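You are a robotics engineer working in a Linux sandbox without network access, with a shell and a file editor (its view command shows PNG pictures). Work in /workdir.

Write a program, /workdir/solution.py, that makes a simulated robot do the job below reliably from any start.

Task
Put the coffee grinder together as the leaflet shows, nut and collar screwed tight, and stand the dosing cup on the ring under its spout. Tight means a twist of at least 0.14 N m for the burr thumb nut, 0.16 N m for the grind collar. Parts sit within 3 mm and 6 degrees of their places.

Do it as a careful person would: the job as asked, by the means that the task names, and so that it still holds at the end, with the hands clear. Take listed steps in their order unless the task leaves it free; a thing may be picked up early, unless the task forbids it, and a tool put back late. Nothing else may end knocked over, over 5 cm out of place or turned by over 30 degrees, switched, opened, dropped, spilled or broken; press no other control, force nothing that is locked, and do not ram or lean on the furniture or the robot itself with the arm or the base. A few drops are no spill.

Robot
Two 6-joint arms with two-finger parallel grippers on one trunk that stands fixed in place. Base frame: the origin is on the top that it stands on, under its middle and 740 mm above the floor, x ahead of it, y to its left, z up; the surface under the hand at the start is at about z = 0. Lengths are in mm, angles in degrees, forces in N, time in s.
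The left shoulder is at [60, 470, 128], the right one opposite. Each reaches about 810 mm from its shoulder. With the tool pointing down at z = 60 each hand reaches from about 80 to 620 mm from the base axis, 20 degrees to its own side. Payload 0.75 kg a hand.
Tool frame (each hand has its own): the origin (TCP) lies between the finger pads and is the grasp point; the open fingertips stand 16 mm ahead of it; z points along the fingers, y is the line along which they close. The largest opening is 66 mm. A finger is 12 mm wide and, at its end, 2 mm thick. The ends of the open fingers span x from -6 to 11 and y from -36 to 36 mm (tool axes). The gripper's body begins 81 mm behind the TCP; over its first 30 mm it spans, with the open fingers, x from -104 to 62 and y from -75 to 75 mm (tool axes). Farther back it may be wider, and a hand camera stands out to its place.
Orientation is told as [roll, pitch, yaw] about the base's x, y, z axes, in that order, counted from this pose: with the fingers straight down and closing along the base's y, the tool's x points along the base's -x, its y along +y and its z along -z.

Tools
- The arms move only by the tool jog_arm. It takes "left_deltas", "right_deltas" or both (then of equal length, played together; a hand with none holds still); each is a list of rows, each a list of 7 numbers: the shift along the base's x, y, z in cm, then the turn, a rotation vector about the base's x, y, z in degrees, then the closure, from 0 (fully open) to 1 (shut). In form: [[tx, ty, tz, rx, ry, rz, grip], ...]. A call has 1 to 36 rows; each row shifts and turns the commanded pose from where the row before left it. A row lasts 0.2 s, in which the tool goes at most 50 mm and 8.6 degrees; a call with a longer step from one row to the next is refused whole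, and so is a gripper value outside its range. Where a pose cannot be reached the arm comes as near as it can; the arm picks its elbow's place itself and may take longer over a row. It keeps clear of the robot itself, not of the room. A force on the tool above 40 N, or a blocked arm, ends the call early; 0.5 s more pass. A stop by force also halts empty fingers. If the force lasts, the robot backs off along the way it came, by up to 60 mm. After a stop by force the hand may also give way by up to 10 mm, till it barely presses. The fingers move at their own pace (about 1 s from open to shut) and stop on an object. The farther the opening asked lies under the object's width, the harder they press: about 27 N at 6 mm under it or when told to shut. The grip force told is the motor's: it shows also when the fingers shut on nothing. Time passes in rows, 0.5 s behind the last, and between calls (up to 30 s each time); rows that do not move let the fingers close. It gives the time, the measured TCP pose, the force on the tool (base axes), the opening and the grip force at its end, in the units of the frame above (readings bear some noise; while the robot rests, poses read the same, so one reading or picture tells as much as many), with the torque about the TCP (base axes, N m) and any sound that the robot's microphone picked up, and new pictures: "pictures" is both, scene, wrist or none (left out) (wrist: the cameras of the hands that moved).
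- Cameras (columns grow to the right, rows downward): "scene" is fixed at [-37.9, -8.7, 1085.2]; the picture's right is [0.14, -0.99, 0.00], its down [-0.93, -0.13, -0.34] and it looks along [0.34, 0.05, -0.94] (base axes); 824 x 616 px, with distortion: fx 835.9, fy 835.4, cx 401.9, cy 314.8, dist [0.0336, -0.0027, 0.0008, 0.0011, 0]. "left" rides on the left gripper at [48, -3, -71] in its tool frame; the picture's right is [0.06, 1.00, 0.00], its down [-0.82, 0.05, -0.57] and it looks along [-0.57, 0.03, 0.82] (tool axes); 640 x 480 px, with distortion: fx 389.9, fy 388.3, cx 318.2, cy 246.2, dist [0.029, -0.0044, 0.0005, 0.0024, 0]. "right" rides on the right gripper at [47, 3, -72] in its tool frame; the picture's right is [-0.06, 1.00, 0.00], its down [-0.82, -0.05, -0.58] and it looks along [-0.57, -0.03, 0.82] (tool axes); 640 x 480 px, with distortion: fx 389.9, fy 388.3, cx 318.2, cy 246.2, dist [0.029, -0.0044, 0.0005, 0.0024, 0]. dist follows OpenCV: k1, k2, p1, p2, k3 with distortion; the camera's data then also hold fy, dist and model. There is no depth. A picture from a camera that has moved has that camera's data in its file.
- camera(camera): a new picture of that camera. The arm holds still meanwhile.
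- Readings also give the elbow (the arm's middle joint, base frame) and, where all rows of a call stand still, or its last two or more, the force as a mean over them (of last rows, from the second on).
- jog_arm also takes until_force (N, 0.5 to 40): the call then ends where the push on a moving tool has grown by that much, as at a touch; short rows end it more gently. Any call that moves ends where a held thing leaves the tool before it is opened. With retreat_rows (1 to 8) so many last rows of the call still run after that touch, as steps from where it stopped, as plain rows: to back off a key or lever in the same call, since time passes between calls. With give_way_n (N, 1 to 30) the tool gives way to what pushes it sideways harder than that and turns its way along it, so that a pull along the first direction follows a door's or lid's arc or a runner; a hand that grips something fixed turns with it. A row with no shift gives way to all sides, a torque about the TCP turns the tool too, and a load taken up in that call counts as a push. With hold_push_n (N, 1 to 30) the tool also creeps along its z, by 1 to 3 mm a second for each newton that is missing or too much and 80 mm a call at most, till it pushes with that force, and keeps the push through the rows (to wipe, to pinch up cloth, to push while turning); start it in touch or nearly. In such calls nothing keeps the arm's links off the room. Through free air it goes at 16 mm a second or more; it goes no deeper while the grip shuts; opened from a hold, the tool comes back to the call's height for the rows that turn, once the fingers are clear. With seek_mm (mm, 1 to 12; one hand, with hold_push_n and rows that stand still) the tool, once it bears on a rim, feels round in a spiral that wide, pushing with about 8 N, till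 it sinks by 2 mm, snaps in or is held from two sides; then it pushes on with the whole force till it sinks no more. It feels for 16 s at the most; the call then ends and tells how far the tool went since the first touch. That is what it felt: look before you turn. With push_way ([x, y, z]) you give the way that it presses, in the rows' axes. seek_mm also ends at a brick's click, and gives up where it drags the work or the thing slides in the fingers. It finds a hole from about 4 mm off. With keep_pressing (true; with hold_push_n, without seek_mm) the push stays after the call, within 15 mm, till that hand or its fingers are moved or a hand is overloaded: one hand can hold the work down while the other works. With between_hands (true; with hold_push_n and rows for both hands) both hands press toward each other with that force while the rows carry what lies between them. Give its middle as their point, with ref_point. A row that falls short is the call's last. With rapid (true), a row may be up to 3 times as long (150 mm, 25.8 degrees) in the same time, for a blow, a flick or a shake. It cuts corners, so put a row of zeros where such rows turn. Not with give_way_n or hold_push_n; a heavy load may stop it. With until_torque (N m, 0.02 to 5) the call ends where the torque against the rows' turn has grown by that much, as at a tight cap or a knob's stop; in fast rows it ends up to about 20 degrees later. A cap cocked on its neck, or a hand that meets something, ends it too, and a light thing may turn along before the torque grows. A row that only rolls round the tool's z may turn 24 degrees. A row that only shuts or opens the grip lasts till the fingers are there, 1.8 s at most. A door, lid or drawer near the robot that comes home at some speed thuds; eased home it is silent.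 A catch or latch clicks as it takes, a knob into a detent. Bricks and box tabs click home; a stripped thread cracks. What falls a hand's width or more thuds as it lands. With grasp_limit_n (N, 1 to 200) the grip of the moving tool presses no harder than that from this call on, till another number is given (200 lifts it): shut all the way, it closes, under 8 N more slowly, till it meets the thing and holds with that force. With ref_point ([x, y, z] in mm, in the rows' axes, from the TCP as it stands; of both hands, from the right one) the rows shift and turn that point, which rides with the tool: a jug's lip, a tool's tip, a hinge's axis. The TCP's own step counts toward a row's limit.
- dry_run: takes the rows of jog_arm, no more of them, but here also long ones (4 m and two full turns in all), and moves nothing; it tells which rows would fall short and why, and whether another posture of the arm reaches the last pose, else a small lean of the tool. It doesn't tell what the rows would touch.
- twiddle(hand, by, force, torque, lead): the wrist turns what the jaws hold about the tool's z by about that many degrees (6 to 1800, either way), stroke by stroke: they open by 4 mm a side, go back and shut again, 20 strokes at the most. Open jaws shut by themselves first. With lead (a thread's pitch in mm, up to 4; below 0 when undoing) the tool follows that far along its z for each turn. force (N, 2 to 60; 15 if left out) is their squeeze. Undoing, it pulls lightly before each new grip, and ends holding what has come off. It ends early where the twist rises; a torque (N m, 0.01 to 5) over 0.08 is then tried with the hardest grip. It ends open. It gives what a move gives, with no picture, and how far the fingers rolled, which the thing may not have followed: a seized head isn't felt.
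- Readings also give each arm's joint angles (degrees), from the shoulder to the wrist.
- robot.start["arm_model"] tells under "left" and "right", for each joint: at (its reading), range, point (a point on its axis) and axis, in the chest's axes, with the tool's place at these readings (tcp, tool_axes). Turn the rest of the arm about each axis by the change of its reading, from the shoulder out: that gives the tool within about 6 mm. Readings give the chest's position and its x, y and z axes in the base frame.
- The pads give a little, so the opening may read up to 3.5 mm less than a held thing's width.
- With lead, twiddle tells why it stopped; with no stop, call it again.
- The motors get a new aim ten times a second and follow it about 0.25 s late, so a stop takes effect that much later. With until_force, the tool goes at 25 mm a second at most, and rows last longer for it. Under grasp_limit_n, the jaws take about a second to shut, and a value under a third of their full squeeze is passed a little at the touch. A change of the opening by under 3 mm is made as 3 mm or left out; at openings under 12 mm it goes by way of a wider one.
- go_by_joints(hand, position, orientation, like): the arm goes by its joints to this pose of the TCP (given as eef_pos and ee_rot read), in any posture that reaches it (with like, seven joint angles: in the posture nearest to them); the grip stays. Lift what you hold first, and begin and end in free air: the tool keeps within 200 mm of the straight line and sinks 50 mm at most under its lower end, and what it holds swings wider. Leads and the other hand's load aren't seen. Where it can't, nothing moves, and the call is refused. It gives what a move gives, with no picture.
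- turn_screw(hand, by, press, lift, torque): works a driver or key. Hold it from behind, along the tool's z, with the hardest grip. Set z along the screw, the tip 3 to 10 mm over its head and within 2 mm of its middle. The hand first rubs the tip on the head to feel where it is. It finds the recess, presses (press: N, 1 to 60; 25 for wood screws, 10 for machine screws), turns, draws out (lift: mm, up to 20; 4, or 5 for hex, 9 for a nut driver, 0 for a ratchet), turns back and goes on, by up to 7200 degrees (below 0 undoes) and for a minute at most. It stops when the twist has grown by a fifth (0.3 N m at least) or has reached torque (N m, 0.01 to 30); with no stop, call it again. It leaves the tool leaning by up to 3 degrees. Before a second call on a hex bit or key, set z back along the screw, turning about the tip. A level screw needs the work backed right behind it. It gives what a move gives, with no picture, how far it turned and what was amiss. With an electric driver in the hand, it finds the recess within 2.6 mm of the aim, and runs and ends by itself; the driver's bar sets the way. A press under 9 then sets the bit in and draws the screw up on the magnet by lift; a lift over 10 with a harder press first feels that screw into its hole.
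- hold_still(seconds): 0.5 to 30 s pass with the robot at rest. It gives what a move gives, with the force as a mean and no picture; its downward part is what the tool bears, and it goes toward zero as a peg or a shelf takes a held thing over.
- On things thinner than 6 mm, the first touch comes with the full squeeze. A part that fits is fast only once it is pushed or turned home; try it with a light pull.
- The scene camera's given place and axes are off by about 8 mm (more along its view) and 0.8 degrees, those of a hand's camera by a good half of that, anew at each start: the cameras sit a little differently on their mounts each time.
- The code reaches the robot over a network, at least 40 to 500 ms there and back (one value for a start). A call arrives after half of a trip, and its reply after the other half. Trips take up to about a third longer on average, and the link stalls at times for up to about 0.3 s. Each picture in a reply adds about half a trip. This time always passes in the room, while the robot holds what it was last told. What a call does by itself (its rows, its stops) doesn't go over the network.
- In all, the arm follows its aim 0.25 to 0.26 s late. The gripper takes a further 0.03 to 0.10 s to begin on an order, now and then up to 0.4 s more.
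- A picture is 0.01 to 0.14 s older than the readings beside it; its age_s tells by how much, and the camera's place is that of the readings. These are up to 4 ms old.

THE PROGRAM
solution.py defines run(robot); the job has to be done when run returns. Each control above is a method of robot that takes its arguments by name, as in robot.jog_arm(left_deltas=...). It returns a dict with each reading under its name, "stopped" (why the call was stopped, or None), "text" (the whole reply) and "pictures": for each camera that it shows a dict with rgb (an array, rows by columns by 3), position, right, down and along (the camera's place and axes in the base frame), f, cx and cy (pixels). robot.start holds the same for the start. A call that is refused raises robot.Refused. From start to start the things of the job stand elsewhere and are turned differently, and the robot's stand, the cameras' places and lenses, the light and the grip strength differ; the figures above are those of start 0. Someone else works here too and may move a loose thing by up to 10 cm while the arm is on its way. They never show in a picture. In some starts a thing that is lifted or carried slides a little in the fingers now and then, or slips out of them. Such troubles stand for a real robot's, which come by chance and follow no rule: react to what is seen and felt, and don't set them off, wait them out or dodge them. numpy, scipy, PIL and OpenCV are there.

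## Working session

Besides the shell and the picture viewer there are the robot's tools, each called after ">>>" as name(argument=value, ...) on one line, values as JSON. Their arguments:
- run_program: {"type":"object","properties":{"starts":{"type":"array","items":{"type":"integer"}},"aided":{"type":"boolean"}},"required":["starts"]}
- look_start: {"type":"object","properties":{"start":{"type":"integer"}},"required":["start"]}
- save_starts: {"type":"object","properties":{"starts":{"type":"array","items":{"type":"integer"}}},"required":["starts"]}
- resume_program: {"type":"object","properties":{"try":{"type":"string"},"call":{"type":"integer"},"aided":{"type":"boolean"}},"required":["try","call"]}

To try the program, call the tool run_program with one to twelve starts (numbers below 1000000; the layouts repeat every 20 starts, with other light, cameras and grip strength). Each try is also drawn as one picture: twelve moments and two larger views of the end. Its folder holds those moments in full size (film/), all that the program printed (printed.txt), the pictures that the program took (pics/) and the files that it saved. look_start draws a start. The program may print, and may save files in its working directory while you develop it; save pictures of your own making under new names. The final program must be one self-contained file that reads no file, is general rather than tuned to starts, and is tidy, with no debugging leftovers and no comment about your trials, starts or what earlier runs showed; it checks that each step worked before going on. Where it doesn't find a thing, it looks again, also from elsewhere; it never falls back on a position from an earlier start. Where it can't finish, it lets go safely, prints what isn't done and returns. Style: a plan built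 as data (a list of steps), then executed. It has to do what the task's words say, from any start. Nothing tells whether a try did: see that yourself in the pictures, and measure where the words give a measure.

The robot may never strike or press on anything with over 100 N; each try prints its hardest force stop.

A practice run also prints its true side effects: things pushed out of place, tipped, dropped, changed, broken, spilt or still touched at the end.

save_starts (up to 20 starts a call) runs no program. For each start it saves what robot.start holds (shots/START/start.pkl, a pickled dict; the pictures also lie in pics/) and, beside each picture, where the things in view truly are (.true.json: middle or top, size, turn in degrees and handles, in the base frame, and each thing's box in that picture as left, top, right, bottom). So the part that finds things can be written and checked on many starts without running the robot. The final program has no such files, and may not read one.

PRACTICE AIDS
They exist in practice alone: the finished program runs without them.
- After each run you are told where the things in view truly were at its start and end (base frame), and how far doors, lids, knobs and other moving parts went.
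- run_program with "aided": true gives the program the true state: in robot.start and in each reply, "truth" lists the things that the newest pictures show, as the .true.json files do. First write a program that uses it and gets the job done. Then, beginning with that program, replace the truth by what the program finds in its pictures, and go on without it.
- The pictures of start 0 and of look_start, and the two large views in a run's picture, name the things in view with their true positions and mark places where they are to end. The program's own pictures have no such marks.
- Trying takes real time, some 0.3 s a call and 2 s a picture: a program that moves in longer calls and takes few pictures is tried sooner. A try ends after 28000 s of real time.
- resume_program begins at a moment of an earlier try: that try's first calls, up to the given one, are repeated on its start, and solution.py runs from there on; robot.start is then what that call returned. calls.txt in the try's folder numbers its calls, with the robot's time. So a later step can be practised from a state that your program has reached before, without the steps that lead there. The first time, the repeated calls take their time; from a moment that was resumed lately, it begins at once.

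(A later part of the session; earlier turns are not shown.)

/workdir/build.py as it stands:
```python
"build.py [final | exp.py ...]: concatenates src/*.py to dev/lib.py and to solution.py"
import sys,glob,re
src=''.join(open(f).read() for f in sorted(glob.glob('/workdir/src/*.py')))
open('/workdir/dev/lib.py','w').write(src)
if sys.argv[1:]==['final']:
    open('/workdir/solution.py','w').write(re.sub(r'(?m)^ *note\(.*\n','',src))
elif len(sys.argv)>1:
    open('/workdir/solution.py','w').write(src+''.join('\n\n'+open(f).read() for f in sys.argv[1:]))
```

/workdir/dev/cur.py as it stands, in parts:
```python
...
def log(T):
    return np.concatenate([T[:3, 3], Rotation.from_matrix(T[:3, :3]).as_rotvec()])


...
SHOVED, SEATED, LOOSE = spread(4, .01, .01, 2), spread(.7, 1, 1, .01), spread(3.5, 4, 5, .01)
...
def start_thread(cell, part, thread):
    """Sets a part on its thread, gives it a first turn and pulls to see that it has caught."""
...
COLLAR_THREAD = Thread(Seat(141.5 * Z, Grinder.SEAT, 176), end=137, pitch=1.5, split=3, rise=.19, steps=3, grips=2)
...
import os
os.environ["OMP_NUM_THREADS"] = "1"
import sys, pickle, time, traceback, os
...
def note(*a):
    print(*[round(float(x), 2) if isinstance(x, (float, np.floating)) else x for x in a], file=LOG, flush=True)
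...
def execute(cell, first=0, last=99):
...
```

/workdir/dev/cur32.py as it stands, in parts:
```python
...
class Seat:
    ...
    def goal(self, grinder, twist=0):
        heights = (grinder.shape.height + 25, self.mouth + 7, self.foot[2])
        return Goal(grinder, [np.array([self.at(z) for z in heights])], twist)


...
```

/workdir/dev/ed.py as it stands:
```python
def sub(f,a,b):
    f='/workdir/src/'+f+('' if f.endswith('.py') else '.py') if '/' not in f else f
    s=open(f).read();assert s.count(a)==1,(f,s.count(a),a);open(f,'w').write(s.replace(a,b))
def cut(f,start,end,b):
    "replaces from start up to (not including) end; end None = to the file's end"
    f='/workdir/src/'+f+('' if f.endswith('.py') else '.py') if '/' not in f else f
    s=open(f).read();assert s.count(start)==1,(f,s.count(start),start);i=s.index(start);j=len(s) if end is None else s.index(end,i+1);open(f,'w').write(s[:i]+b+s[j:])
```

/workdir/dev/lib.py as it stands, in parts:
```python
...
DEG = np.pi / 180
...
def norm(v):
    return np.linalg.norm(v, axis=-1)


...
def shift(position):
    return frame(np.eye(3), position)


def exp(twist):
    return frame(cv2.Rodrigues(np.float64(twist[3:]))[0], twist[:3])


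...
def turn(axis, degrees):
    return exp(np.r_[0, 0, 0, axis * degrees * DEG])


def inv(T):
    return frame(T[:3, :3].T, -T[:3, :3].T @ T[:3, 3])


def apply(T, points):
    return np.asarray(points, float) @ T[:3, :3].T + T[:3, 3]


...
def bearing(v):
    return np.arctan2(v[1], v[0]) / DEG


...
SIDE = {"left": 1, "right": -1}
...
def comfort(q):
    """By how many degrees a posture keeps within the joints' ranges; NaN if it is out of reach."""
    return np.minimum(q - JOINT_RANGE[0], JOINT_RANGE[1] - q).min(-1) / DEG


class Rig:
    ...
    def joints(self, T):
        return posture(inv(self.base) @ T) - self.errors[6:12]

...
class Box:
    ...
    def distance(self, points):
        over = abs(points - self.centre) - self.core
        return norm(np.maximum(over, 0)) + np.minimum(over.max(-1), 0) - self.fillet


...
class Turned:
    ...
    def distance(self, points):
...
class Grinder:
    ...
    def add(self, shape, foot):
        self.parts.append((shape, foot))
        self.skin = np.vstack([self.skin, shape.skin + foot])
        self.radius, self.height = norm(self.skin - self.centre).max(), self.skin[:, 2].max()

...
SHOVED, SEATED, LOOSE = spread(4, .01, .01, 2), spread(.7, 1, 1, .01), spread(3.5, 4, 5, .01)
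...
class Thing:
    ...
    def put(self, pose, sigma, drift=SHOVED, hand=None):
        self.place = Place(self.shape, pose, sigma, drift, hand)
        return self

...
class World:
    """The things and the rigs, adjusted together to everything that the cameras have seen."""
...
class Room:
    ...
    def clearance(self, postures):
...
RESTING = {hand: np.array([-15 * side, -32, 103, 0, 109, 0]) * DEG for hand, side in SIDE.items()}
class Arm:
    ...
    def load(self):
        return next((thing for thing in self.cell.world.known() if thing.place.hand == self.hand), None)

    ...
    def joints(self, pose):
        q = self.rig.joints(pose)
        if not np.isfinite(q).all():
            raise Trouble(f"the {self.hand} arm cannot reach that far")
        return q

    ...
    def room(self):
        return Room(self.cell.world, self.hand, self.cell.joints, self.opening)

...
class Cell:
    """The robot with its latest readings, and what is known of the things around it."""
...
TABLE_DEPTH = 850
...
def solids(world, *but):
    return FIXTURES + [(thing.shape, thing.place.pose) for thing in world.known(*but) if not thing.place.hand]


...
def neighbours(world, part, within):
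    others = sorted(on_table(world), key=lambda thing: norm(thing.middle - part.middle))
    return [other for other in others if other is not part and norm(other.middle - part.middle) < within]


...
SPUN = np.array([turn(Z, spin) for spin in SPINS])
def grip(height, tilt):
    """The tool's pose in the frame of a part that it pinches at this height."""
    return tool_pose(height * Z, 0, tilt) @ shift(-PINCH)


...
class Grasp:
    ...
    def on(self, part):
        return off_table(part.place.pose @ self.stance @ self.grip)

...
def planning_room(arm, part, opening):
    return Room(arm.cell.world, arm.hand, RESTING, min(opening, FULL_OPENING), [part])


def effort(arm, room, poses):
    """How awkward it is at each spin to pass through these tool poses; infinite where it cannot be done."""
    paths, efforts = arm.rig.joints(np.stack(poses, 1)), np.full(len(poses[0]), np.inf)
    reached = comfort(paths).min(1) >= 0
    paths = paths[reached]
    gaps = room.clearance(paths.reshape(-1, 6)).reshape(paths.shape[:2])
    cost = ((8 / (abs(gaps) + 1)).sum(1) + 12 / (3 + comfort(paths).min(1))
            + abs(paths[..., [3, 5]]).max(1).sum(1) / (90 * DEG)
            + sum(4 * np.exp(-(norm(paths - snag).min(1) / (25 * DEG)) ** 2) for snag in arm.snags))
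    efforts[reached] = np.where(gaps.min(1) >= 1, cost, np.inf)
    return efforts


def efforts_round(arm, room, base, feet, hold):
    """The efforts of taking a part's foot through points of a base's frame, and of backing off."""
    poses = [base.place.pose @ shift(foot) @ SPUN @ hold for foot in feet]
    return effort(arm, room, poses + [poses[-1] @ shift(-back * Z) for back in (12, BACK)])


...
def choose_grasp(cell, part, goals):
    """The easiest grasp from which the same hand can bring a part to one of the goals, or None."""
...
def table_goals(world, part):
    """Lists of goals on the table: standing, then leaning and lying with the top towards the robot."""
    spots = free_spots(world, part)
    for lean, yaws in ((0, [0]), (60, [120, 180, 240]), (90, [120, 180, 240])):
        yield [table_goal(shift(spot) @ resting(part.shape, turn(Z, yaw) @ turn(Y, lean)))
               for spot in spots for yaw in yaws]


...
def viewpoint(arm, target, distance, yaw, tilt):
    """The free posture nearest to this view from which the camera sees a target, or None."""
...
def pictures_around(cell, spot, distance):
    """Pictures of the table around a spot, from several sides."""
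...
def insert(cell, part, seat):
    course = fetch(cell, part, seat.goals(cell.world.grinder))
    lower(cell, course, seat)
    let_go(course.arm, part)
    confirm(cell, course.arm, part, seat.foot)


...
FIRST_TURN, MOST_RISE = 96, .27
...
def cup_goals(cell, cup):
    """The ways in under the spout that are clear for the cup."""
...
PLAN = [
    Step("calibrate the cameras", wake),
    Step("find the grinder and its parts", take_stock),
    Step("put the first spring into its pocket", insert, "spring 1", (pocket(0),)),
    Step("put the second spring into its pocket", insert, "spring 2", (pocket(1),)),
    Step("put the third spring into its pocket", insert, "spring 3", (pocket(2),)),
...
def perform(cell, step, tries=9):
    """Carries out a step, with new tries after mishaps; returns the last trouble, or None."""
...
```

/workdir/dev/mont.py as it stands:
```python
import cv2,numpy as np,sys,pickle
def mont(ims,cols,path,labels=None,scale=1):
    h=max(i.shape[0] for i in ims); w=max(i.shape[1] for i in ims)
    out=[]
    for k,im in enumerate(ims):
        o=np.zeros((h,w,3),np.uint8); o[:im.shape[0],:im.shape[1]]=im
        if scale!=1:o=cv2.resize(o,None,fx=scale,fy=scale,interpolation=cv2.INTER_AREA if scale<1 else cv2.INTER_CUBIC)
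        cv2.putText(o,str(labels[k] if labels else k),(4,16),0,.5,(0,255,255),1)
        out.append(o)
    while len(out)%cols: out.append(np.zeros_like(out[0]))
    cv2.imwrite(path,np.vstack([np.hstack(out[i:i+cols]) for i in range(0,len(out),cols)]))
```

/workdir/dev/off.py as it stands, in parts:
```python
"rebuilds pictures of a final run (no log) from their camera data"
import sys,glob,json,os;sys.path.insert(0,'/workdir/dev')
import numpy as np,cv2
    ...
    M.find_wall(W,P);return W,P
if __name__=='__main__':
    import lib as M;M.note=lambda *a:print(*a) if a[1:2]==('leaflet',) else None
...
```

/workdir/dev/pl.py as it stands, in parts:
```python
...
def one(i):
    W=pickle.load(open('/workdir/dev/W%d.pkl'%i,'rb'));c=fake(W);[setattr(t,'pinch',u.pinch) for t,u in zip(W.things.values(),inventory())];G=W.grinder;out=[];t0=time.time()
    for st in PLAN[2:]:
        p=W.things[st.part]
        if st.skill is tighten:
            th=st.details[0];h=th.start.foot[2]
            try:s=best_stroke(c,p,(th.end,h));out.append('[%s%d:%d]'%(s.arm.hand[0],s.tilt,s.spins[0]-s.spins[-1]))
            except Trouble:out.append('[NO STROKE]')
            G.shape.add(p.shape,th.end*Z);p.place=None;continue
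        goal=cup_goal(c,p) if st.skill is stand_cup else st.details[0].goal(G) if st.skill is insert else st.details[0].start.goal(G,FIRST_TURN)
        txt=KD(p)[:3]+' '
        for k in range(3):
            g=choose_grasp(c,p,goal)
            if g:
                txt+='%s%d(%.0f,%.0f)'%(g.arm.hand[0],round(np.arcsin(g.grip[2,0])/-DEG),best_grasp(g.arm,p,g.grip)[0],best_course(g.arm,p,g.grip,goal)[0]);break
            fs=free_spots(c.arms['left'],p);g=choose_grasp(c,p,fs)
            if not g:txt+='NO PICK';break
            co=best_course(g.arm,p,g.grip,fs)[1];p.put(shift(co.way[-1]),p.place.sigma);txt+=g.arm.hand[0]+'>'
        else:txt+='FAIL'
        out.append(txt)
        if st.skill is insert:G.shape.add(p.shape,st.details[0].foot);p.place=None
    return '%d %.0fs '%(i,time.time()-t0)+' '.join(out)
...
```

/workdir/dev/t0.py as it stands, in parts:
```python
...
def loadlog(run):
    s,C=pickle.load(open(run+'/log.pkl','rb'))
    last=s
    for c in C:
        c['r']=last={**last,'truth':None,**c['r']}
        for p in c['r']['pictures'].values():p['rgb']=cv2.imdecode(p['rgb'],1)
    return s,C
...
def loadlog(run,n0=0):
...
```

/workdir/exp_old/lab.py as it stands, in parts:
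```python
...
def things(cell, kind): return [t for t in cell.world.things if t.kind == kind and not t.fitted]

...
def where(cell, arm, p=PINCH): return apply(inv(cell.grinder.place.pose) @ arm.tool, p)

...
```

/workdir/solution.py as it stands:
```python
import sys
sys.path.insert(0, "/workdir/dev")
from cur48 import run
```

```bash
cd /workdir && cat dev/pl3.py; cat dev/lay.py | head -20; grep -h "DISTURBED\|FOUND" runs/0{34,39,41}*/log.txt | cut -c1-120 | head -30
```

```text
from pl2 import *
for run,k in (('029_start0',3),('032_start50',1),('034_start76',1),('034_start79',1)):
    c=world(run);W=c.world;dice=np.random.default_rng(int(run.split('t')[-1]))
    for i in range(1,k+1):
        p=W.things['spring %d'%i];yaw=dice.uniform(0,360);r=p.shape.rests[-1]
        p.put(shift(p.place.pose[:3,3]*(1,1,0))@resting(p.shape,turn(Z,yaw)@r),SEATED)
        if i<k:p.place=None
    print(run,p.middle,p.place.pose[:3,2],[(t.name,round(float(t.shape.distance(apply(inv(t.place.pose),p.middle[None]))[0]))) for t in W.known(p) if t.shape.distance(apply(inv(t.place.pose),p.middle[None]))[0]<90],[norm(p.middle-r.shoulder).round() for r in W.rigs.values()])
    for a in c.arms.values():print(a.hand,[(t,round(best_grasp(a,p,grip(22,t))[0],1)) for t in FALLEN_TILTS])
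import json,glob
KIND = {"burr spring": "spring", "cone burr": "cone", "burr thumb nut": "nut", "ring burr": "ring", "grind collar": "collar", "bean hopper": "hopper", "hopper lid": "lid", "dosing cup": "cup","coffee grinder":"grinder","spring block":"block","grinder leaflet":"leaflet"}
def layout(i):
    out={}
    for f in glob.glob(f'/workdir/shots/{i%20}/pics/*.true.json'):
        for t in json.load(open(f))['things']: out[(t['name'],*t['centre'])]=dict(t,kind=KIND[t['name']])
    try:
        for t in json.load(open(f'/workdir/shots/{i%20}/more.json')): out.setdefault((t['name'],*t['centre']),dict(t,kind=KIND[t['name']]))
    except FileNotFoundError: pass
    keep=[]
    for t in out.values():
        if not any(k['name']==t['name'] and sum(abs(a-b) for a,b in zip(k['centre'],t['centre']))<5 for k in keep): keep.append(t)
    return sorted(keep,key=lambda t:(t['kind']!='grinder',list(KIND.values()).index(t['kind'])))
def KD(th): return 'block' if 'block' in th.name else 'nut' if 'nut' in th.name else th.name.split()[0]
  FOUND collar [ 524.86 -135.55   25.91] [0.   0.01 1.  ] T: inG true [-16.9 192.2  26. ] est [-16.6 193.1  24.6] tilt 0
  FOUND ring burr [316.8  386.32  14.94] [0. 0. 1.] T: inG true [271.  -34.5  15. ] est [270.7 -33.3  14.5] tilt 0 yaw 1
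  FOUND lid [ 434.25 -267.73   14.09] [ 0. -0.  1.] T: inG true [-249.6  -43.9   14. ] est [-250.   -43.1   13.8] tilt 0
  FOUND cone burr [275.32 361.3   17.12] [0. 0. 1.] T: inG true [-275.9   -4.9   17. ] est [-275.7   -1.3   16.3] tilt 0
  FOUND spring 3 [380.98  87.57  12.9 ] [-0.  0.  1.] 
  FOUND cone burr [144.84 190.85  17.09] [-0.  0.  1.] 
  FOUND collar [ 545.8  -160.45   25.77] [0.01 0.   1.  ] 
  FOUND ring burr [461.19 421.1   14.89] [0. 0. 1.] 
  FOUND cup [  58.3  -179.18   29.  ] [-0. -0.  1.] 
  FOUND cup [ 394.73 -217.86   28.85] [0.   0.01 1.  ] 
  FOUND spring 3 [459.65 167.32  12.91] [-0.  0.  1.] 
DISTURBED spring 1 300 call 89
  FOUND hopper [274.64 180.3   33.99] [-0.  0.  1.] 
  FOUND spring 3 [383.12  89.64  12.87] [0. 0. 1.] 
DISTURBED spring 3 300 call 353
  FOUND hopper [255.55 209.99  34.02] [-0.  0.  1.] 
  FOUND cup [358.94 116.31  28.88] [-0. -0.  1.] 
  FOUND spring 3 [381.36  81.35   5.  ] [0.29 0.96 0.  ] 
DISTURBED spring 3 190 call 524
  FOUND spring 3 [383.43  89.15  12.85] [0. 0. 1.] 
DISTURBED cone burr 300 call 661
  FOUND lid [106.92 149.47  13.99] [ 0. -0.  1.] 
DISTURBED thumb nut 300 call 835
  FOUND collar [193.03 137.92  25.87] [0. 0. 1.] 
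DISTURBED ring burr 300 call 1387
  FOUND cup [232.67 364.18  28.84] [-0. -0.  1.] 
DISTURBED spring 3 300 call 167
  FOUND cup [504.92 -66.79  28.9 ] [0.   0.01 1.  ] 
DISTURBED cone burr 300 call 335
  FOUND hopper [375.97 220.38  34.07] [-0.  0.  1.] 
```

```bash
cd /workdir && cp dev/lib.py dev/lib_cov.py && cat > dev/cov.py <<'E'
"offline: can a part that was moved by up to 10 cm be confirmed, scouted and fetched?"
import os;os.environ['OMP_NUM_THREADS']='1'
import sys,pickle,time;sys.path.insert(0,'/workdir/dev')
import lib_cov as L
from lib_cov import *
L.note=lambda *a:None
class FakeArm(Arm):
    q=property(lambda s:RESTING[s.hand]);opening=66
    def travel(s,q):pass
def world(i):
    V=pickle.load(open('/workdir/dev/W%d.pkl'%i,'rb'));c=Cell.__new__(Cell);c.world=W=World();W.wall=V.wall;c.arms={h:FakeArm(h,c) for h in SIDE};c.picture=lambda a:1
    for t,u in zip(W.things.values(),V.things.values()):
        u=V.things.get(t.name,u)
        if u.place:t.put(u.place.pose,SEATED)
    return c
def goals(c,st,p):
    G=c.world.grinder
    return cup_goals(c,p) if st.skill is stand_cup else st.details[0].goals(G) if st.skill is insert else st.details[0].start.goals(G,FIRST_TURN)
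def trial(c,st,p):
    n=len(pictures_around(c,p.middle,190+p.shape.radius));how=0
    for how,some in enumerate((goals(c,st,p),*table_goals(c.world,p))):
        g=choose_grasp(c,p,some)
        if g:break
    else:return 'NOGRASP near %s'%[(o.name,round(float(norm(o.middle-p.middle)))) for o in neighbours(c.world,p,110)]
    arm,pose=g.arm,g.on(p);yaw,tilt=bearing(pose[:3,1])-90,max(np.arcsin(pose[2,0])/-DEG,0);side=np.sign((bearing(p.middle-arm.rig.shoulder)-yaw+180)%360-179.9)
    v=[viewpoint(arm,p.middle,d+p.width/2,y,t) is not None for d,y,t in((190,yaw+55*side,tilt),(160,yaw,tilt))]
    return ('FEWVIEWS %d '%n if n<2 else '')+('NOSCOUT ' if not any(v) else '')+('via%d'%how if how>1 else '')
def one(i):
    c=world(i);W=c.world;dice=np.random.default_rng(i);out=[];N=0
    for st in PLAN[2:]:
        p=W.things[st.part];home=p.place.pose
        for a in dice.uniform(0,72)+np.arange(0,360,72):
            pose=shift(95*turn(Z,a)[:3,0])@home;skin=apply(pose,p.shape.skin)
            if min(s.distance(apply(inv(w),skin)).min() for s,w in solids(W,p))<20 or pose[0,3]<W.wall-TABLE_DEPTH+60 or pose[0,3]>W.wall-60 or abs(pose[1,3])>600:continue
            p.put(pose,SEATED);r=trial(c,st,p);N+=1
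            if r:out.append('  %s (%d,%d) reach %d wall %d: %s'%(p.name,*pose[:2,3],min(norm(p.middle-g.shoulder) for g in W.rigs.values()),W.wall-pose[0,3],r))
        if st.skill is not stand_cup:
            d=st.details[0];W.grinder.shape.add(p.shape,d.foot if st.skill is insert else d.end*Z);del W.things[p.name]
    return '\n'.join(['%d: %d trials'%(i,N)]+out)
if __name__=='__main__':
    from multiprocessing import Pool
    for l in Pool(2).imap(one,[int(a) for a in sys.argv[1:]] or range(20,40)):print(l,flush=True)
E
cd dev && (time python3 cov.py > cov.txt 2>&1); cat cov.txt
```

```text
20: 34 trials
21: 31 trials
22: 25 trials
23: 31 trials
24: 31 trials
25: 32 trials
26: 32 trials
27: 34 trials
28: 33 trials
29: 29 trials
30: 32 trials
31: 28 trials
32: 30 trials
33: 38 trials
34: 35 trials
35: 33 trials
36: 34 trials
37: 37 trials
38: 32 trials
39: 30 trials
real	9m30.523s
user	17m12.647s
sys	0m13.954s
```

```bash
cd /workdir && cat > exp/stale.py <<'E'
# whole job; the map's grinder is put 6 mm / 4 deg off once in the nut's and once in the collar's strokes
def go(rec):
    g, count, skipped = globals(), {}, []
    old, over = take_up, look_over
    def staged(cell, part, thread, stroke):
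        count[part.name] = count.get(part.name, 0) + 1
        if count[part.name] == 3:
            G = cell.world.grinder; note("STAGED", part.name)
            G.put(G.place.pose @ shift([5, -4, 0]) @ turn(Z, 4), SHOVED)
        old(cell, part, thread, stroke)
    def once(cell, part):
        note("LOOK OVER", part.name)
        if part.name == "collar" and not skipped:
            skipped.append(1); G = cell.world.grinder; true = G.place.pose
            over(cell, part); start_thread(cell, part, COLLAR_THREAD)
        over(cell, part)
    g['take_up'], g['look_over'] = staged, once
    execute(Cell(rec))
E
grep -n "TROUBLE" src/80_plan.py; ./mk.sh stale && cp dev/cur.py dev/cur50.py && printf 'import sys\nsys.path.insert(0, "/workdir/dev")\nfrom cur50 import run\n' > solution.py
```

```text
62:            note("TROUBLE", trouble, "" if isinstance(trouble, Trouble) else traceback.format_exc())
```

>>> run_program(starts=[201,207,209,213,218], aided=true)

```text
start 201: the program ran to its end; ended at 1984 s after 1204 calls; force stops 0; side effects: none; picture: runs/050_start201/film.png
truly, at the start (base frame, mm): coffee grinder middle [305.0, -6.0, 85.0], turned -28.0 degrees; burr spring middle [294.0, 322.0, 13.0], turned -25.0 degrees; burr spring middle [272.0, 194.0, 13.0], turned -6.0 degrees; burr spring middle [136.0, 216.0, 13.0], turned 62.0 degrees; cone burr middle [161.0, 25.0, 17.0], turned -107.0 degrees; ring burr middle [52.0, 301.0, 15.0], turned 162.0 degrees; bean hopper middle [313.0, -330.0, 34.0], turned 167.0 degrees; hopper lid middle [259.0, -241.0, 14.0], turned -22.0 degrees; dosing cup middle [130.0, -288.0, 29.0], turned -30.0 degrees; burr thumb nut middle [384.0, 170.0, 8.0], turned 177.0 degrees; grind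 collar middle [498.0, -146.0, 26.0], turned -133.0 degrees; spring block middle [320.0, 225.0, 8.0], turned -90.0 degrees; grinder leaflet middle [551.0, 272.0, 133.0], turned -86.0 degrees
truly, at the end (base frame, mm): coffee grinder middle [307.0, -6.0, 85.0], turned -30.0 degrees; bean hopper middle [322.0, 18.0, 211.0], turned -160.0 degrees; hopper lid middle [322.0, 17.0, 252.0], turned 83.0 degrees; dosing cup middle [274.0, -63.0, 39.0], turned 75.0 degrees; grind collar middle [322.0, 18.0, 163.0], turned -139.0 degrees; spring block middle [320.0, 225.0, 8.0], turned -90.0 degrees; grinder leaflet middle [551.0, 272.0, 133.0], turned -86.0 degrees
done

start 207: the program ran to its end; ended at 2226 s after 1220 calls; force stops 0; side effects: none; picture: runs/050_start207/film.png
truly, at the start (base frame, mm): coffee grinder middle [236.0, 122.0, 85.0], turned -83.0 degrees; burr spring middle [351.0, 1.0, 13.0], turned 18.0 degrees; burr spring middle [263.0, 412.0, 13.0], turned -123.0 degrees; burr spring middle [74.0, 186.0, 13.0], turned 146.0 degrees; cone burr middle [403.0, 187.0, 17.0], turned -166.0 degrees; ring burr middle [255.0, 509.0, 15.0], turned 93.0 degrees; bean hopper middle [296.0, -283.0, 34.0], turned -1.0 degrees; hopper lid middle [390.0, -142.0, 14.0], turned 74.0 degrees; dosing cup middle [459.0, 21.0, 29.0], turned 126.0 degrees; grind collar middle [274.0, -130.0, 26.0], turned -81.0 degrees; spring block middle [320.0, 325.0, 8.0], turned -90.0 degrees; grinder leaflet middle [555.0, 370.0, 133.0], turned -91.0 degrees
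truly, at the end (base frame, mm): coffee grinder middle [232.0, 124.0, 85.0], turned -84.0 degrees; bean hopper middle [260.0, 127.0, 211.0], turned 119.0 degrees; hopper lid middle [260.0, 126.0, 252.0], turned 165.0 degrees; dosing cup middle [168.0, 118.0, 39.0], turned 94.0 degrees; grind collar middle [260.0, 127.0, 163.0], turned -67.0 degrees; spring block middle [320.0, 325.0, 8.0], turned -90.0 degrees; grinder leaflet middle [555.0, 370.0, 133.0], turned -91.0 degrees
done

start 209: the program ran to its end; ended at 2143 s after 1231 calls; force stops 0; side effects: none; picture: runs/050_start209/film.png
truly, at the start (base frame, mm): coffee grinder middle [235.0, -11.0, 85.0], turned 95.0 degrees; burr spring middle [112.0, 265.0, 13.0], turned 3.0 degrees; burr spring middle [265.0, 232.0, 13.0], turned 158.0 degrees; burr spring middle [189.0, 134.0, 13.0], turned 52.0 degrees; cone burr middle [331.0, 399.0, 17.0], turned 170.0 degrees; ring burr middle [238.0, 317.0, 15.0], turned 59.0 degrees; bean hopper middle [233.0, -412.0, 34.0], turned 39.0 degrees; hopper lid middle [171.0, -186.0, 14.0], turned 61.0 degrees; dosing cup middle [-2.0, -136.0, 29.0], turned -59.0 degrees; burr thumb nut middle [243.0, 142.0, 8.0], turned 48.0 degrees; grind collar middle [318.0, -165.0, 26.0], turned -167.0 degrees; spring block middle [320.0, 225.0, 8.0], turned -90.0 degrees; grinder leaflet middle [517.0, 329.0, 133.0], turned -94.0 degrees
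truly, at the end (base frame, mm): coffee grinder middle [239.0, -16.0, 85.0], turned 92.0 degrees; bean hopper middle [211.0, -18.0, 211.0], turned 91.0 degrees; hopper lid middle [211.0, -18.0, 252.0], turned 64.0 degrees; dosing cup middle [304.0, -14.0, 39.0], turned 7.0 degrees; grind collar middle [211.0, -18.0, 163.0], turned -139.0 degrees; spring block middle [320.0, 225.0, 8.0], turned -90.0 degrees; grinder leaflet middle [517.0, 329.0, 133.0], turned -94.0 degrees
done

start 213: the program ran to its end; ended at 2322 s after 1326 calls; force stops 1, the hardest at 40 N; side effects: none; picture: runs/050_start213/film.png
truly, at the start (base frame, mm): coffee grinder middle [502.0, -21.0, 85.0], turned 72.0 degrees; burr spring middle [326.0, 189.0, 13.0], turned -24.0 degrees; burr spring middle [236.0, 234.0, 13.0], turned -171.0 degrees; burr spring middle [254.0, 299.0, 13.0], turned -171.0 degrees; cone burr middle [434.0, 367.0, 17.0], turned 132.0 degrees; ring burr middle [266.0, 133.0, 15.0], turned 13.0 degrees; bean hopper middle [453.0, -193.0, 34.0], turned -118.0 degrees; hopper lid middle [422.0, -311.0, 14.0], turned -2.0 degrees; dosing cup middle [279.0, -88.0, 29.0], turned 111.0 degrees; burr thumb nut middle [352.0, 4.0, 8.0], turned 164.0 degrees; grind collar middle [197.0, -240.0, 26.0], turned -62.0 degrees; spring block middle [420.0, 225.0, 8.0], turned -90.0 degrees; grinder leaflet middle [650.0, 307.0, 133.0], turned -94.0 degrees
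truly, at the end (base frame, mm): coffee grinder middle [499.0, -22.0, 85.0], turned 71.0 degrees; bean hopper middle [473.0, -13.0, 211.0], turned -59.0 degrees; hopper lid middle [473.0, -14.0, 252.0], turned -53.0 degrees; dosing cup middle [560.0, -44.0, 39.0], turned 83.0 degrees; grind collar middle [473.0, -13.0, 163.0], turned -41.0 degrees; spring block middle [420.0, 225.0, 8.0], turned -90.0 degrees
done

start 218: the program ran to its end; ended at 1819 s after 1218 calls; force stops 0; side effects: none; picture: runs/050_start218/film.png
truly, at the start (base frame, mm): coffee grinder middle [244.0, 27.0, 85.0], turned 95.0 degrees; burr spring middle [501.0, 349.0, 13.0], turned 27.0 degrees; burr spring middle [311.0, 249.0, 13.0], turned 88.0 degrees; burr spring middle [363.0, 333.0, 13.0], turned -38.0 degrees; cone burr middle [166.0, 280.0, 17.0], turned 132.0 degrees; ring burr middle [238.0, 490.0, 15.0], turned -25.0 degrees; bean hopper middle [477.0, -161.0, 34.0], turned 46.0 degrees; hopper lid middle [239.0, -226.0, 14.0], turned 96.0 degrees; dosing cup middle [432.0, 118.0, 29.0], turned -37.0 degrees; burr thumb nut middle [477.0, 253.0, 8.0], turned -108.0 degrees; grind collar middle [477.0, -2.0, 26.0], turned -45.0 degrees; spring block middle [420.0, 325.0, 8.0], turned -90.0 degrees; grinder leaflet middle [644.0, 367.0, 133.0], turned -94.0 degrees
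truly, at the end (base frame, mm): coffee grinder middle [245.0, 32.0, 85.0], turned 97.0 degrees; bean hopper middle [217.0, 29.0, 211.0], turned 80.0 degrees; dosing cup middle [311.0, 40.0, 39.0], turned -153.0 degrees; grind collar middle [217.0, 29.0, 163.0], turned -74.0 degrees; spring block middle [420.0, 325.0, 8.0], turned -90.0 degrees
done
```

```bash
cd /workdir; for r in runs/050_*; do echo $r; grep -h "TROUBLE\|STAGED\|LOOK OVER\|STOP\|REFUSED\|BLOCKED\|SET DOWN\|FORGET" $r/log.txt | cut -c1-170; done; grep -n -B12 -A6 STOP runs/050_start213/log.txt | grep -v "follow\|same\|track" | cut -c1-200
```

```text
runs/050_start201
STAGED thumb nut
TROUBLE the thumb nut is not on its thread 
LOOK OVER thumb nut
SET DOWN collar [ 495. -120.    0.] [0. 0. 1.]
SET DOWN collar [ 495. -120.    0.] [0. 0. 1.]
  FORGET collar [ 494.46 -119.09   25.75]
TROUBLE things have been moved near the collar 
STAGED collar
runs/050_start207
STAGED thumb nut
  FORGET collar [ 276.95 -131.47   25.73]
TROUBLE things have been moved near the collar 
STAGED collar
runs/050_start209
STAGED thumb nut
TROUBLE things have been moved near the ring burr 
TROUBLE things have been moved near the ring burr 
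STAGED collar
TROUBLE the collar is not on its thread 
LOOK OVER collar
TROUBLE the collar is stuck on the grinder 
LOOK OVER collar
runs/050_start213
  STOP right stopped in row 9 (right hand): the force on the tool passed its limit at 40 N (the readings are from after the stop); the commanded pose is now the measured 
TROUBLE the right arm stopped: stopped in row 9 (right hand): the force on the tool passed its limit at 40 N (the readings are from after the stop); the commanded pose is
STAGED thumb nut
STAGED collar
   BLOCKED [-2.51  2.39  1.99]
TROUBLE the right hand does not get to the spot 
LOOK OVER collar
TROUBLE the collar is stuck on the grinder 
LOOK OVER collar
   BLOCKED [-1.45 -0.08 -3.73]
runs/050_start218
STAGED thumb nut
STAGED collar
220-     SLID thumb nut [-0.7  0.1 -1.   6.4] 0.38 0.2
225-   settle 0 [1.08 0.65 0.67]
229-  lined up [  0.84  -0.92 177.21] [True, True] T: inG true [  0.5  -0.5 185. ] est [  0.8  -0.9 184.8] tilt 1 yaw -95.0
230-   settle 2 [-0.25 -0.42 -1.17]
231:  STOP right stopped in row 9 (right hand): the force on the tool passed its limit at 40 N (the readings are from after the stop); the commanded pose is now the measured one ["right joints allow a
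232-TROUBLE the right arm stopped: stopped in row 9 (right hand): the force on the tool passed its limit at 40 N (the readings are from after the stop); the commanded pose is now the measured one 
233-== screw the thumb nut tight on the shaft t 525.5
236-     SLID thumb nut [0.7 0.2 0.1 1.6] 0.71 0.12
```

```bash
cd /workdir && sed -n 231p runs/050_start213/log.txt | cut -c150-700; sed -n 232,262p runs/050_start213/log.txt | grep -v "follow\|same\|track" | cut -c1-170; python3 - <<'E'
import sys;sys.path.insert(0,'dev')
from t0 import *
s,C=loadlog('050_start213')
i=[k for k,c in enumerate(C) if c['r']['stopped']][0]
for c in C[i-6:i+3]:
    r=c['r'];print(c['n'],c['name'],len(c['kw'].get('right_deltas',[])),r['right_eef_pos'],r['right_force'],r['right_ft_torque'],r['right_joint angles'])
print(np.array(C[i]['kw']['right_deltas']).round(2))
E
awk '/KEPT s8/,/KEPT s9/' runs/050_start201/log.txt | grep -v "follow\|same\|track\|settle\|rises" | cut -c1-160 | head -40
```

```text
 is now the measured one ["right joints allow a turn about the tool's z of: [230.0, -120.0]", 'stops so far: 1, the hardest at 40 N', 'stopped in row 9 (right hand): the force on the tool passed its limit at 40 N (the readings are from after the stop); the commanded pose is now the measured one']
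TROUBLE the right arm stopped: stopped in row 9 (right hand): the force on the tool passed its limit at 40 N (the readings are from after the stop); the commanded pose is
== screw the thumb nut tight on the shaft t 525.5
     SLID thumb nut [0.7 0.2 0.1 1.6] 0.71 0.12
   settle 1 [-1.54  0.33  0.08]
  lined up [  0.07   1.02 177.98] [True, True] T: inG true [  0.2   0.5 186. ] est [  0.1   1.  185.5] tilt 1 yaw -84.0
   settle 5 [-0.21  0.32  0.2 ]
   press [  0.    0.  165.3] -> [  0.48   0.52 168.51] 19.2 [17.8, 14.8, 3.7]
   press [  0.    0.  165.3] -> [  2.01   1.01 168.53] 19.2 [17.3, 13.7, 3.5]
   turned [  0.99  -1.5  168.04] 19.2
   press [  0.99  -1.5  178.04] -> [  0.82  -1.34 168.16] 19.2 [-10.7, -21.7, -14.4]
     SLID thumb nut [-0.1 -0.1 -0.4 -4.8] 0.28 0.03
   pulled [  0.61  -0.62 167.48] T: inG true [  0.2   0.5 176. ] est [  0.7  -0.7 175. ] tilt 0 yaw 144.0
STROKE right 52.0 128
    T: inG true [  0.2   0.5 176. ] est [ -0.2  -0.2 175.7] tilt 0 yaw 144.0
250 jog_arm 0 [476.2, -20.9, 213.0] [-3.2, -2.8, -0.7] [-0.09, 0.03, 0.03] [37.6, 41.0, 0.0, 38.3, 31.4, 79.5, -52.1]
251 jog_arm 0 [476.4, -21.2, 211.9] [1.3, 1.3, 2.2] [-0.14, 0.08, 0.06] [37.5, 41.1, 0.0, 38.4, 31.4, 79.4, -52.2]
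252 jog_arm 3 [477.6, -19.0, 202.0] [18.1, 13.8, 3.2] [-0.17, 0.14, 0.07] [37.4, 39.0, 0.0, 44.8, 32.9, 74.0, -54.2]
253 jog_arm 1 [477.6, -19.1, 202.2] [17.0, 13.1, 3.6] [-0.19, 0.1, 0.08] [37.4, 38.9, 0.0, 44.8, 32.9, 74.0, -54.2]
254 jog_arm 2 [477.5, -19.9, 198.2] [17.6, 13.4, 4.4] [-0.16, 0.12, 0.1] [37.4, 38.5, 0.0, 46.4, 33.0, 72.8, -54.7]
255 jog_arm 2 [476.3, -20.0, 195.6] [12.4, 8.3, 1.4] [-0.09, 0.06, 0.05] [37.5, 38.1, 0.0, 47.6, 33.1, 72.1, -55.1]
256 jog_arm 9 [475.9, -20.8, 193.4] [4.7, 2.2, 3.3] [-0.11, 0.04, 0.16] [37.3, 38.4, 0.0, 47.5, 33.5, 72.7, -56.0]
257 jog_arm 7 [474.3, -19.0, 244.2] [-16.2, -11.3, -8.3] [0.14, -0.09, -0.02] [37.4, 39.3, 0.0, 36.6, 32.7, 79.4, -51.6]
258 go_by_joints 0 [474.7, -19.2, 232.9] [2.7, 1.1, 4.5] [-0.17, 0.11, 0.1] [37.4, 39.7, 0.0, 37.8, 32.7, 79.0, -51.9]
[[ 0.07  0.01 -0.34 -0.15  0.25  0.06  1.  ]
 [ 0.07  0.01 -0.34 -0.15  0.25  0.06  1.  ]
 [ 0.06  0.01 -0.34 -0.15  0.26  0.06  1.  ]
 [ 0.06  0.01 -0.34 -0.15  0.26  0.06  1.  ]
 [ 0.06  0.01 -0.34 -0.15  0.26  0.06  1.  ]
 [ 0.06  0.   -0.34 -0.15  0.26  0.05  1.  ]
 [ 0.06  0.   -0.34 -0.15  0.26  0.05  1.  ]
 [ 0.06  0.   -0.34 -0.15  0.26  0.05  1.  ]
 [ 0.    0.    0.    0.    0.    0.    1.  ]]
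KEPT s8 call 661 t 1071.2
== screw the collar tight over the ring burr t 1071.2
  grasp collar 4.23 ('right', 18, array([ 0.25,  0.18, -0.95]))
  grip 55.7 32.7 T: inG true [235.3 -61.5  26. ] est [235.7 -63.2  25.6] tilt 0 yaw -133.0
  held 55.7 T: inG true [234.8 -62.8  67. ] est [234.8 -64.7  66.2] tilt 0 yaw -133.0
SET DOWN collar [ 495. -120.    0.] [0. 0. 1.]
   press [ 0.   0.  -2.5] -> [ 1.09  1.72 -0.39] 55.7 [3.0, 4.5, 11.0]
  grasp collar 4.27 ('right', 18, array([ 0.25,  0.18, -0.95]))
  grip 55.5 32.7 T: inG true [223.3 -32.7  26. ] est [223.6 -34.8  25.6] tilt 0 yaw -132.0
  held 55.5 T: inG true [222.9 -34.   68. ] est [224.1 -35.4  67.5] tilt 0 yaw -133.0
SET DOWN collar [ 495. -120.    0.] [0. 0. 1.]
   press [ 0.   0.  -2.5] -> [-0.67  0.51  0.12] 55.5 [-7.6, -3.8, 5.1]
  grasp collar 4.26 ('right', 18, array([ 0.25,  0.18, -0.95]))
DISTURBED collar 160 call 722
   backing collar 0.02
  FORGET collar [ 494.46 -119.09   25.75]
   backing lid 0.73
   backing spring block 0.77
   backing hopper 0.7
   backing cup 0.75
     collar 0.5 [415.6  -90.06   0.  ] [0. 0. 1.] 1.02 0
     collar 0.41 [414.7  -91.26  52.2 ] [ 0.  0. -1.] 0.71 0
     collar 0.41 [416.5  -94.85  52.2 ] [ 0.  0. -1.] 0.71 0
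     collar 0.41 [411.11 -95.75  52.2 ] [ 0.  0. -1.] 0.71 0
     collar 0.41 [413.8  -99.35  52.2 ] [ 0.  0. -1.] 0.72 0
     collar 0.41 [421.   -88.56  52.2 ] [ 0.  0. -1.] 0.72 0
     collar 0.41 [421.9  -85.86  52.2 ] [ 0.  0. -1.] 0.72 0
     collar 0.41 [414.7  -86.76  52.2 ] [ 0.  0. -1.] 0.7 0
     collar 0.41 [423.7  -89.46  52.2 ] [-0.  0. -1.] 0.68 0
     collar 0.41 [423.7  -85.86  52.2 ] [-0.  0. -1.] 0.72 0
     collar 0.41 [420.1  -93.06  52.2 ] [-0.  0. -1.] 0.72 0
     collar 0.41 [420.1  -92.16  52.2 ] [-0.  0. -1.] 0.72 0
     collar 0.41 [420.1  -91.26  52.2 ] [-0.  0. -1.] 0.69 0
     collar 0.41 [415.6  -96.65  52.2 ] [-0.  0. -1.] 0.71 0
     collar 0.41 [415.6  -89.46  52.2 ] [-0. -0. -1.] 0.71 0
     collar 0.41 [414.7  -91.26  52.2 ] [-0. -0. -1.] 0.68 0
     collar 0.41 [417.4  -90.36  52.2 ] [-0. -0. -1.] 0.68 0
     collar 0.41 [410.21 -86.76  52.2 ] [-0. -0. -1.] 0.71 0
     collar 0.41 [421.   -89.46  52.2 ] [-0. -0. -1.] 0.7 0
     collar 0.41 [409.31 -86.76  52.2 ] [ 0. -0. -1.] 0.69 0
```

```bash
cd /workdir && cat > dev/r50.py <<'E'
import sys,os,pickle;sys.path.insert(0,'/workdir/dev');os.chdir('/tmp')
import t0,numpy as np,cur50 as M
s,C=t0.loadlog('050_start201')
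class End(Exception):pass
class R:
    start=s;Refused=KeyError;n=661
    def __getattr__(self,name):
        def f(**kw):
            assert C[R.n]['name']==name;R.n+=1;return C[R.n-1]['r']
        return f
cell=pickle.load(open('/workdir/runs/050_start201/s8.pkl','rb'));cell.robot=R()
def sd(arm,part):
    G=cell.world.grinder;goal=M.COLLAR_THREAD.start.goals(G,96)[0];room=M.planning_room(arm,part,part.width+7)
    for name,hold in (('real',M.inv(part.place.pose)),('plan',M.grip(part.pinch,18))):
        print(name,hold[:3].round(2).tolist())
        e=M.efforts_round(arm,room,G,goal.way[-1:],hold);print(''.join('#' if np.isfinite(x) else '.' for x in e))
        e=M.efforts_round(arm,room,G,goal.way,hold);print(''.join('#' if np.isfinite(x) else '.' for x in e))
        q=arm.rig.joints(G.place.pose@M.shift(goal.way[-1])@M.SPUN@hold);ok=M.comfort(q)>=0;print(room.clearance(q[ok]).round(1)[::4])
    raise End
M.set_down=sd
try:M.perform(cell,M.PLAN[8])
except End:pass
E
python3 dev/r50.py
```

```text
real [[-0.96, 0.0, 0.3, -0.21], [0.0, 1.0, 0.0, -0.14], [-0.3, 0.0, -0.96, 58.88]]
........##############################....................................................
..............##################..........................................................
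[12.1 12.1 12.1 12.1 12.1 12.1 12.1 12.1 12.1]
plan [[-0.95, 0.0, 0.31, -1.32], [0.0, 1.0, 0.0, 0.0], [-0.31, 0.0, -0.95, 58.27]]
.......################################...................................................
.............####################.........................................................
[11.7 11.7 11.7 11.7 11.7 11.7 11.7 11.7 11.7 11.7]
```

```bash
cd /workdir && python3 - <<'E'
import pickle
s=pickle.load(open('shots/201/start.pkl','rb'))
m=s['arm_model']['right']
print([(j['range']) for j in (m['joints'] if isinstance(m,dict) and 'joints' in m else [v for v in m.values() if isinstance(v,dict) and 'range' in v])])
E
awk '/KEPT s7/,/KEPT s8/' runs/050_start209/log.txt | grep -v "follow\|same\|track\|settle\|rises" | cut -c1-160 | head -40; grep -c "SET DOWN" runs/0{34,39,49}*/log.txt | tr '\n' ' '
```

```text
[]
KEPT s7 call 546 t 962.6
== set the ring burr on the springs t 962.6
  grasp ring burr 4.54 ('left', 18, array([ 0.24, -0.2 , -0.95]))
DISTURBED ring burr 190 call 552
   backing ring burr 0.78
   backing collar 0.75
   backing lid 0.69
   backing spring block 0.79
   backing hopper 0.66
   backing cup 0.66
TROUBLE things have been moved near the ring burr 
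== set the ring burr on the springs t 1063.7
  grasp ring burr 4.53 ('left', 18, array([ 0.24, -0.2 , -0.95]))
DISTURBED ring burr 190 call 595
   backing ring burr 0.78
   backing collar 0.75
   backing lid 0.69
   backing spring block 0.79
   backing hopper 0.64
   backing cup 0.67
TROUBLE things have been moved near the ring burr 
== set the ring burr on the springs t 1158.4
  grasp ring burr 4.53 ('left', 18, array([ 0.24, -0.2 , -0.95]))
  grip 56.6 32.7 T: est-true [ 7.2 -2.8  0.1] tilt 0 yaw 59.0
  held 56.6 T: est-true [ 5.9 -2.6 -0.3] tilt 0 yaw 59.0
  lined up [ -0.1   -0.55 185.57] [True, True] T: inG true [ -0.6  -0.8 200. ] est [ -0.1  -0.5 200.4] tilt 0 yaw 42.0
   press [  0.    0.  140.8] -> [ -0.21   0.44 142.96] 56.6 [3.3, -11.9, 2.0]
   press [  0.   0. 136.] -> [ -0.4   -0.04 139.09] 56.6 [0.7, -1.9, 12.2]
  lowered [ -0.43  -0.1  139.  ] 0 T: inG true [ -0.6  -0.8 154. ] est [ -0.3  -0.  153.9] tilt 0 yaw 42.0
  confirm ring burr True [-0.24 -0.32  0.17] 0.34 T: inG true [ -0.6  -0.8 154. ] est [ -0.2  -0.2 154. ] tilt 0 yaw 42.0
KEPT s8 call 669 t 1223.9
runs/034_start66/log.txt:0 runs/034_start67/log.txt:1 runs/034_start68/log.txt:0 runs/034_start69/log.txt:0 runs/034_start71/log.txt:0 runs/034_start72/log.txt:0 runs/034_start73/log.txt:3 runs/034_start76/log.txt:0 runs/034_start77/log.txt:0 runs/034_start78/log.txt:0 runs/034_start79/log.txt:0 runs/039_start100/log.txt:0 runs/039_start101/log.txt:2 runs/039_start102/log.txt:0 runs/039_start103/log.txt:1 runs/039_start104/log.txt:0 runs/039_start105/log.txt:0 runs/039_start106/log.txt:0 runs/039_start110/log.txt:1 runs/039_start113/log.txt:1 runs/039_start114/log.txt:2 runs/039_start115/log.txt:0 runs/039_start117/log.txt:1 runs/049_start209/log.txt:0 runs/049_start215/log.txt:1 
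```

```bash
cd /workdir && python3 - <<'E'
import pickle,re
s=pickle.load(open('shots/201/start.pkl','rb'))
print(re.findall(r"'range': (\[[^\]]*\])",str(s['arm_model']['right'])))
E
for r in 034_start73 039_start101 039_start114; do grep -h "grasp \|SET DOWN" runs/$r/log.txt | cut -c1-60 | tr '\n' ';'; echo; done
```

```text
['[[-175.0, 175.0]']
  grasp spring 1 9.3 ('left', 28, np.int64(24));SET DOWN spring 1 [ 135. -105.    0.] [0. 0. 1.];  grasp spring 1 7.9 ('left', 28, np.int64(276));  grasp spring 2 11.03 ('right', 36, np.int64(68));SET DOWN spring 2 [120. 150.   0.] [0. 0. 1.];  grasp spring 2 7.55 ('right', 28, np.int64(84));  grasp spring 3 11.01 ('left', 36, np.int64(212));SET DOWN spring 3 [ 135. -105.    0.] [0. 0. 1.];  grasp spring 3 10.28 ('left', 36, np.int64(248));  grasp cone burr 10.28 ('left', 36, np.int64(276));  grasp thumb nut 10.48 ('right', 36, np.int64(340));  grasp ring burr 5.71 ('right', 28, np.int64(64));  grasp collar 9.62 ('left', 52, np.int64(292));  grasp hopper 5.85 ('right', 36, np.int64(352));  grasp lid 8.47 ('right', 36, np.int64(112));  grasp lid 8.41 ('right', 36, np.int64(308));  grasp cup 15.53 ('right', 62, np.int64(148));
  grasp spring 1 6.31 ('left', 18, array([ 0.08, -0.3 , -0.9;  grasp spring 2 6.77 ('left', 18, array([ 0.26, -0.17, -0.9;  grasp spring 3 6.81 ('left', 18, array([ 0.19, -0.24, -0.9;  grasp cone burr 6.8 ('left', 18, array([ 0.07, -0.3 , -0.9;  grasp thumb nut 6.01 ('left', 18, array([ 0.22, -0.22, -0.;  grasp ring burr 5.75 ('left', 18, array([ 0.25,  0.18, -0.;  grasp collar 4.12 ('right', 18, array([ 0.25,  0.18, -0.95;  grasp collar 4.19 ('right', 18, array([ 0.26,  0.16, -0.95;SET DOWN collar [ 495. -120.    0.] [0. 0. 1.];  grasp collar 4.15 ('right', 18, array([ 0.25,  0.18, -0.95;  grasp hopper 3.83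 ('right', 18, array([ 0.27,  0.15, -0.95;SET DOWN hopper [ 495. -105.    0.] [0. 0. 1.];  grasp hopper 3.38 ('right', 28, array([ 0.36,  0.3 , -0.88;  grasp lid 6.4 ('right', 28, array([ 0.34, -0.33, -0.88]));  grasp cup 7.05 ('right', 28, array([ 0.36, -0.3 , -0.88]));
  grasp spring 1 11.11 ('right', 44, array([ 0.28,  0.64, -0;  grasp spring 2 inf None;  grasp spring 2 3.31 ('left', 18, array([ 0.29, -0.12, -0.9;SET DOWN spring 2 [375.  60.   0.] [0. 0. 1.];  grasp spring 2 7.73 ('right', 18, array([ 0.17,  0.26, -0.;  grasp spring 3 8.67 ('right', 28, array([ 0.17,  0.44, -0.;SET DOWN spring 3 [210. 150.   0.] [0. 0. 1.];  grasp spring 3 8.65 ('right', 28, array([ 0.11,  0.46, -0.;  grasp cone burr 12.95 ('left', 52, array([ 0.22, -0.76, -0;  grasp thumb nut 5.99 ('right', 18, array([ 0.11,  0.29, -0;  grasp ring burr 10.83 ('left', 52, array([-0.64, -0.46, -0;  grasp ring burr 11.1 ('left', 52, array([-0.78, -0.11, -0.;  grasp collar 7.22 ('right', 28, array([ 0.15,  0.44, -0.88;  grasp hopper 3.86 ('right', 28, array([ 0.45,  0.12, -0.88;  grasp lid 5.54 ('right', 28, array([ 0.41,  0.23, -0.88]));  grasp cup 11.7 ('left', 52, array([-0.27, -0.74, -0.62]));  grasp cup 11.97 ('left', 52, array([-0.59, -0.52, -0.62]));
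```

```bash
cd /workdir && python3 - <<'E'
import pickle
s=pickle.load(open('shots/201/start.pkl','rb'))
print(s['arm_model']['right']['range'])
E
cat > /tmp/e.py <<'E'
import sys;sys.path.insert(0,'/workdir/dev')
from ed import *
cut('60_planning','def effort(','def efforts_round','''def effort(arm, room, poses):
    """How awkward it is at each spin to pass through these tool poses; infinite where it cannot be done.

    An arm with a load has some leeway, since no grip comes out just as it was planned.
    """
    least_comfort, least_gap = (-4, .4) if arm.load else (0, 1)
    paths, efforts = arm.rig.joints(np.stack(poses, 1)), np.full(len(poses[0]), np.inf)
    reached = comfort(paths).min(1) >= least_comfort
    paths, spare = paths[reached], comfort(paths[reached]).min(1)
    gaps = room.clearance(paths.reshape(-1, 6)).reshape(paths.shape[:2])
    cost = ((8 / (abs(gaps) + 1)).sum(1) + np.where(spare > 0, 12 / (3 + abs(spare)), 4 - spare)
            + abs(paths[..., [3, 5]]).max(1).sum(1) / (90 * DEG)
            + sum(4 * np.exp(-(norm(paths - snag).min(1) / (25 * DEG)) ** 2) for snag in arm.snags))
    efforts[reached] = np.where(gaps.min(1) >= least_gap, cost, np.inf)
    return efforts


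''')
E
python3 /tmp/e.py && python3 build.py
```

```text
[[-175.0, 175.0], [-104.0, 70.0], [0.0, 0.0], [2.0, 178.0], [-175.0, 175.0], [-105.0, 126.0], [-175.0, 175.0]]
```

```bash
cd /workdir && sed -i 's/(-4, .4) if arm.load/(-3, .4) if arm.load/' src/60_planning.py && cat > dv.sh <<'E'
#!/bin/sh
# dv.sh N [exp]: dev build as dev/curN.py, solution.py = stub
cd /workdir; ./mk.sh ${2:-all} && cp dev/cur.py dev/cur$1.py && printf 'import sys\nsys.path.insert(0, "/workdir/dev")\nfrom cur%s import run\n' $1 > solution.py
E
cat > ev2.sh <<'E'
#!/bin/sh
# ev2.sh RUN: the mishaps in a dev run's logs
for r in /workdir/runs/$1_*; do echo "${r##*_}: $(grep -h "TROUBLE\|LOOK OVER\|REFUSED\|BLOCKED\|SET DOWN\|MAKE ROOM\|seek ->" $r/log.txt | cut -c1-75 | sed 's/^ *//;s/ \[.*//;s/TROUBLE/T:/' | tr '\n' ';')"; done
E
chmod +x dv.sh ev2.sh; ./dv.sh 51
```

```text
(no output)
```

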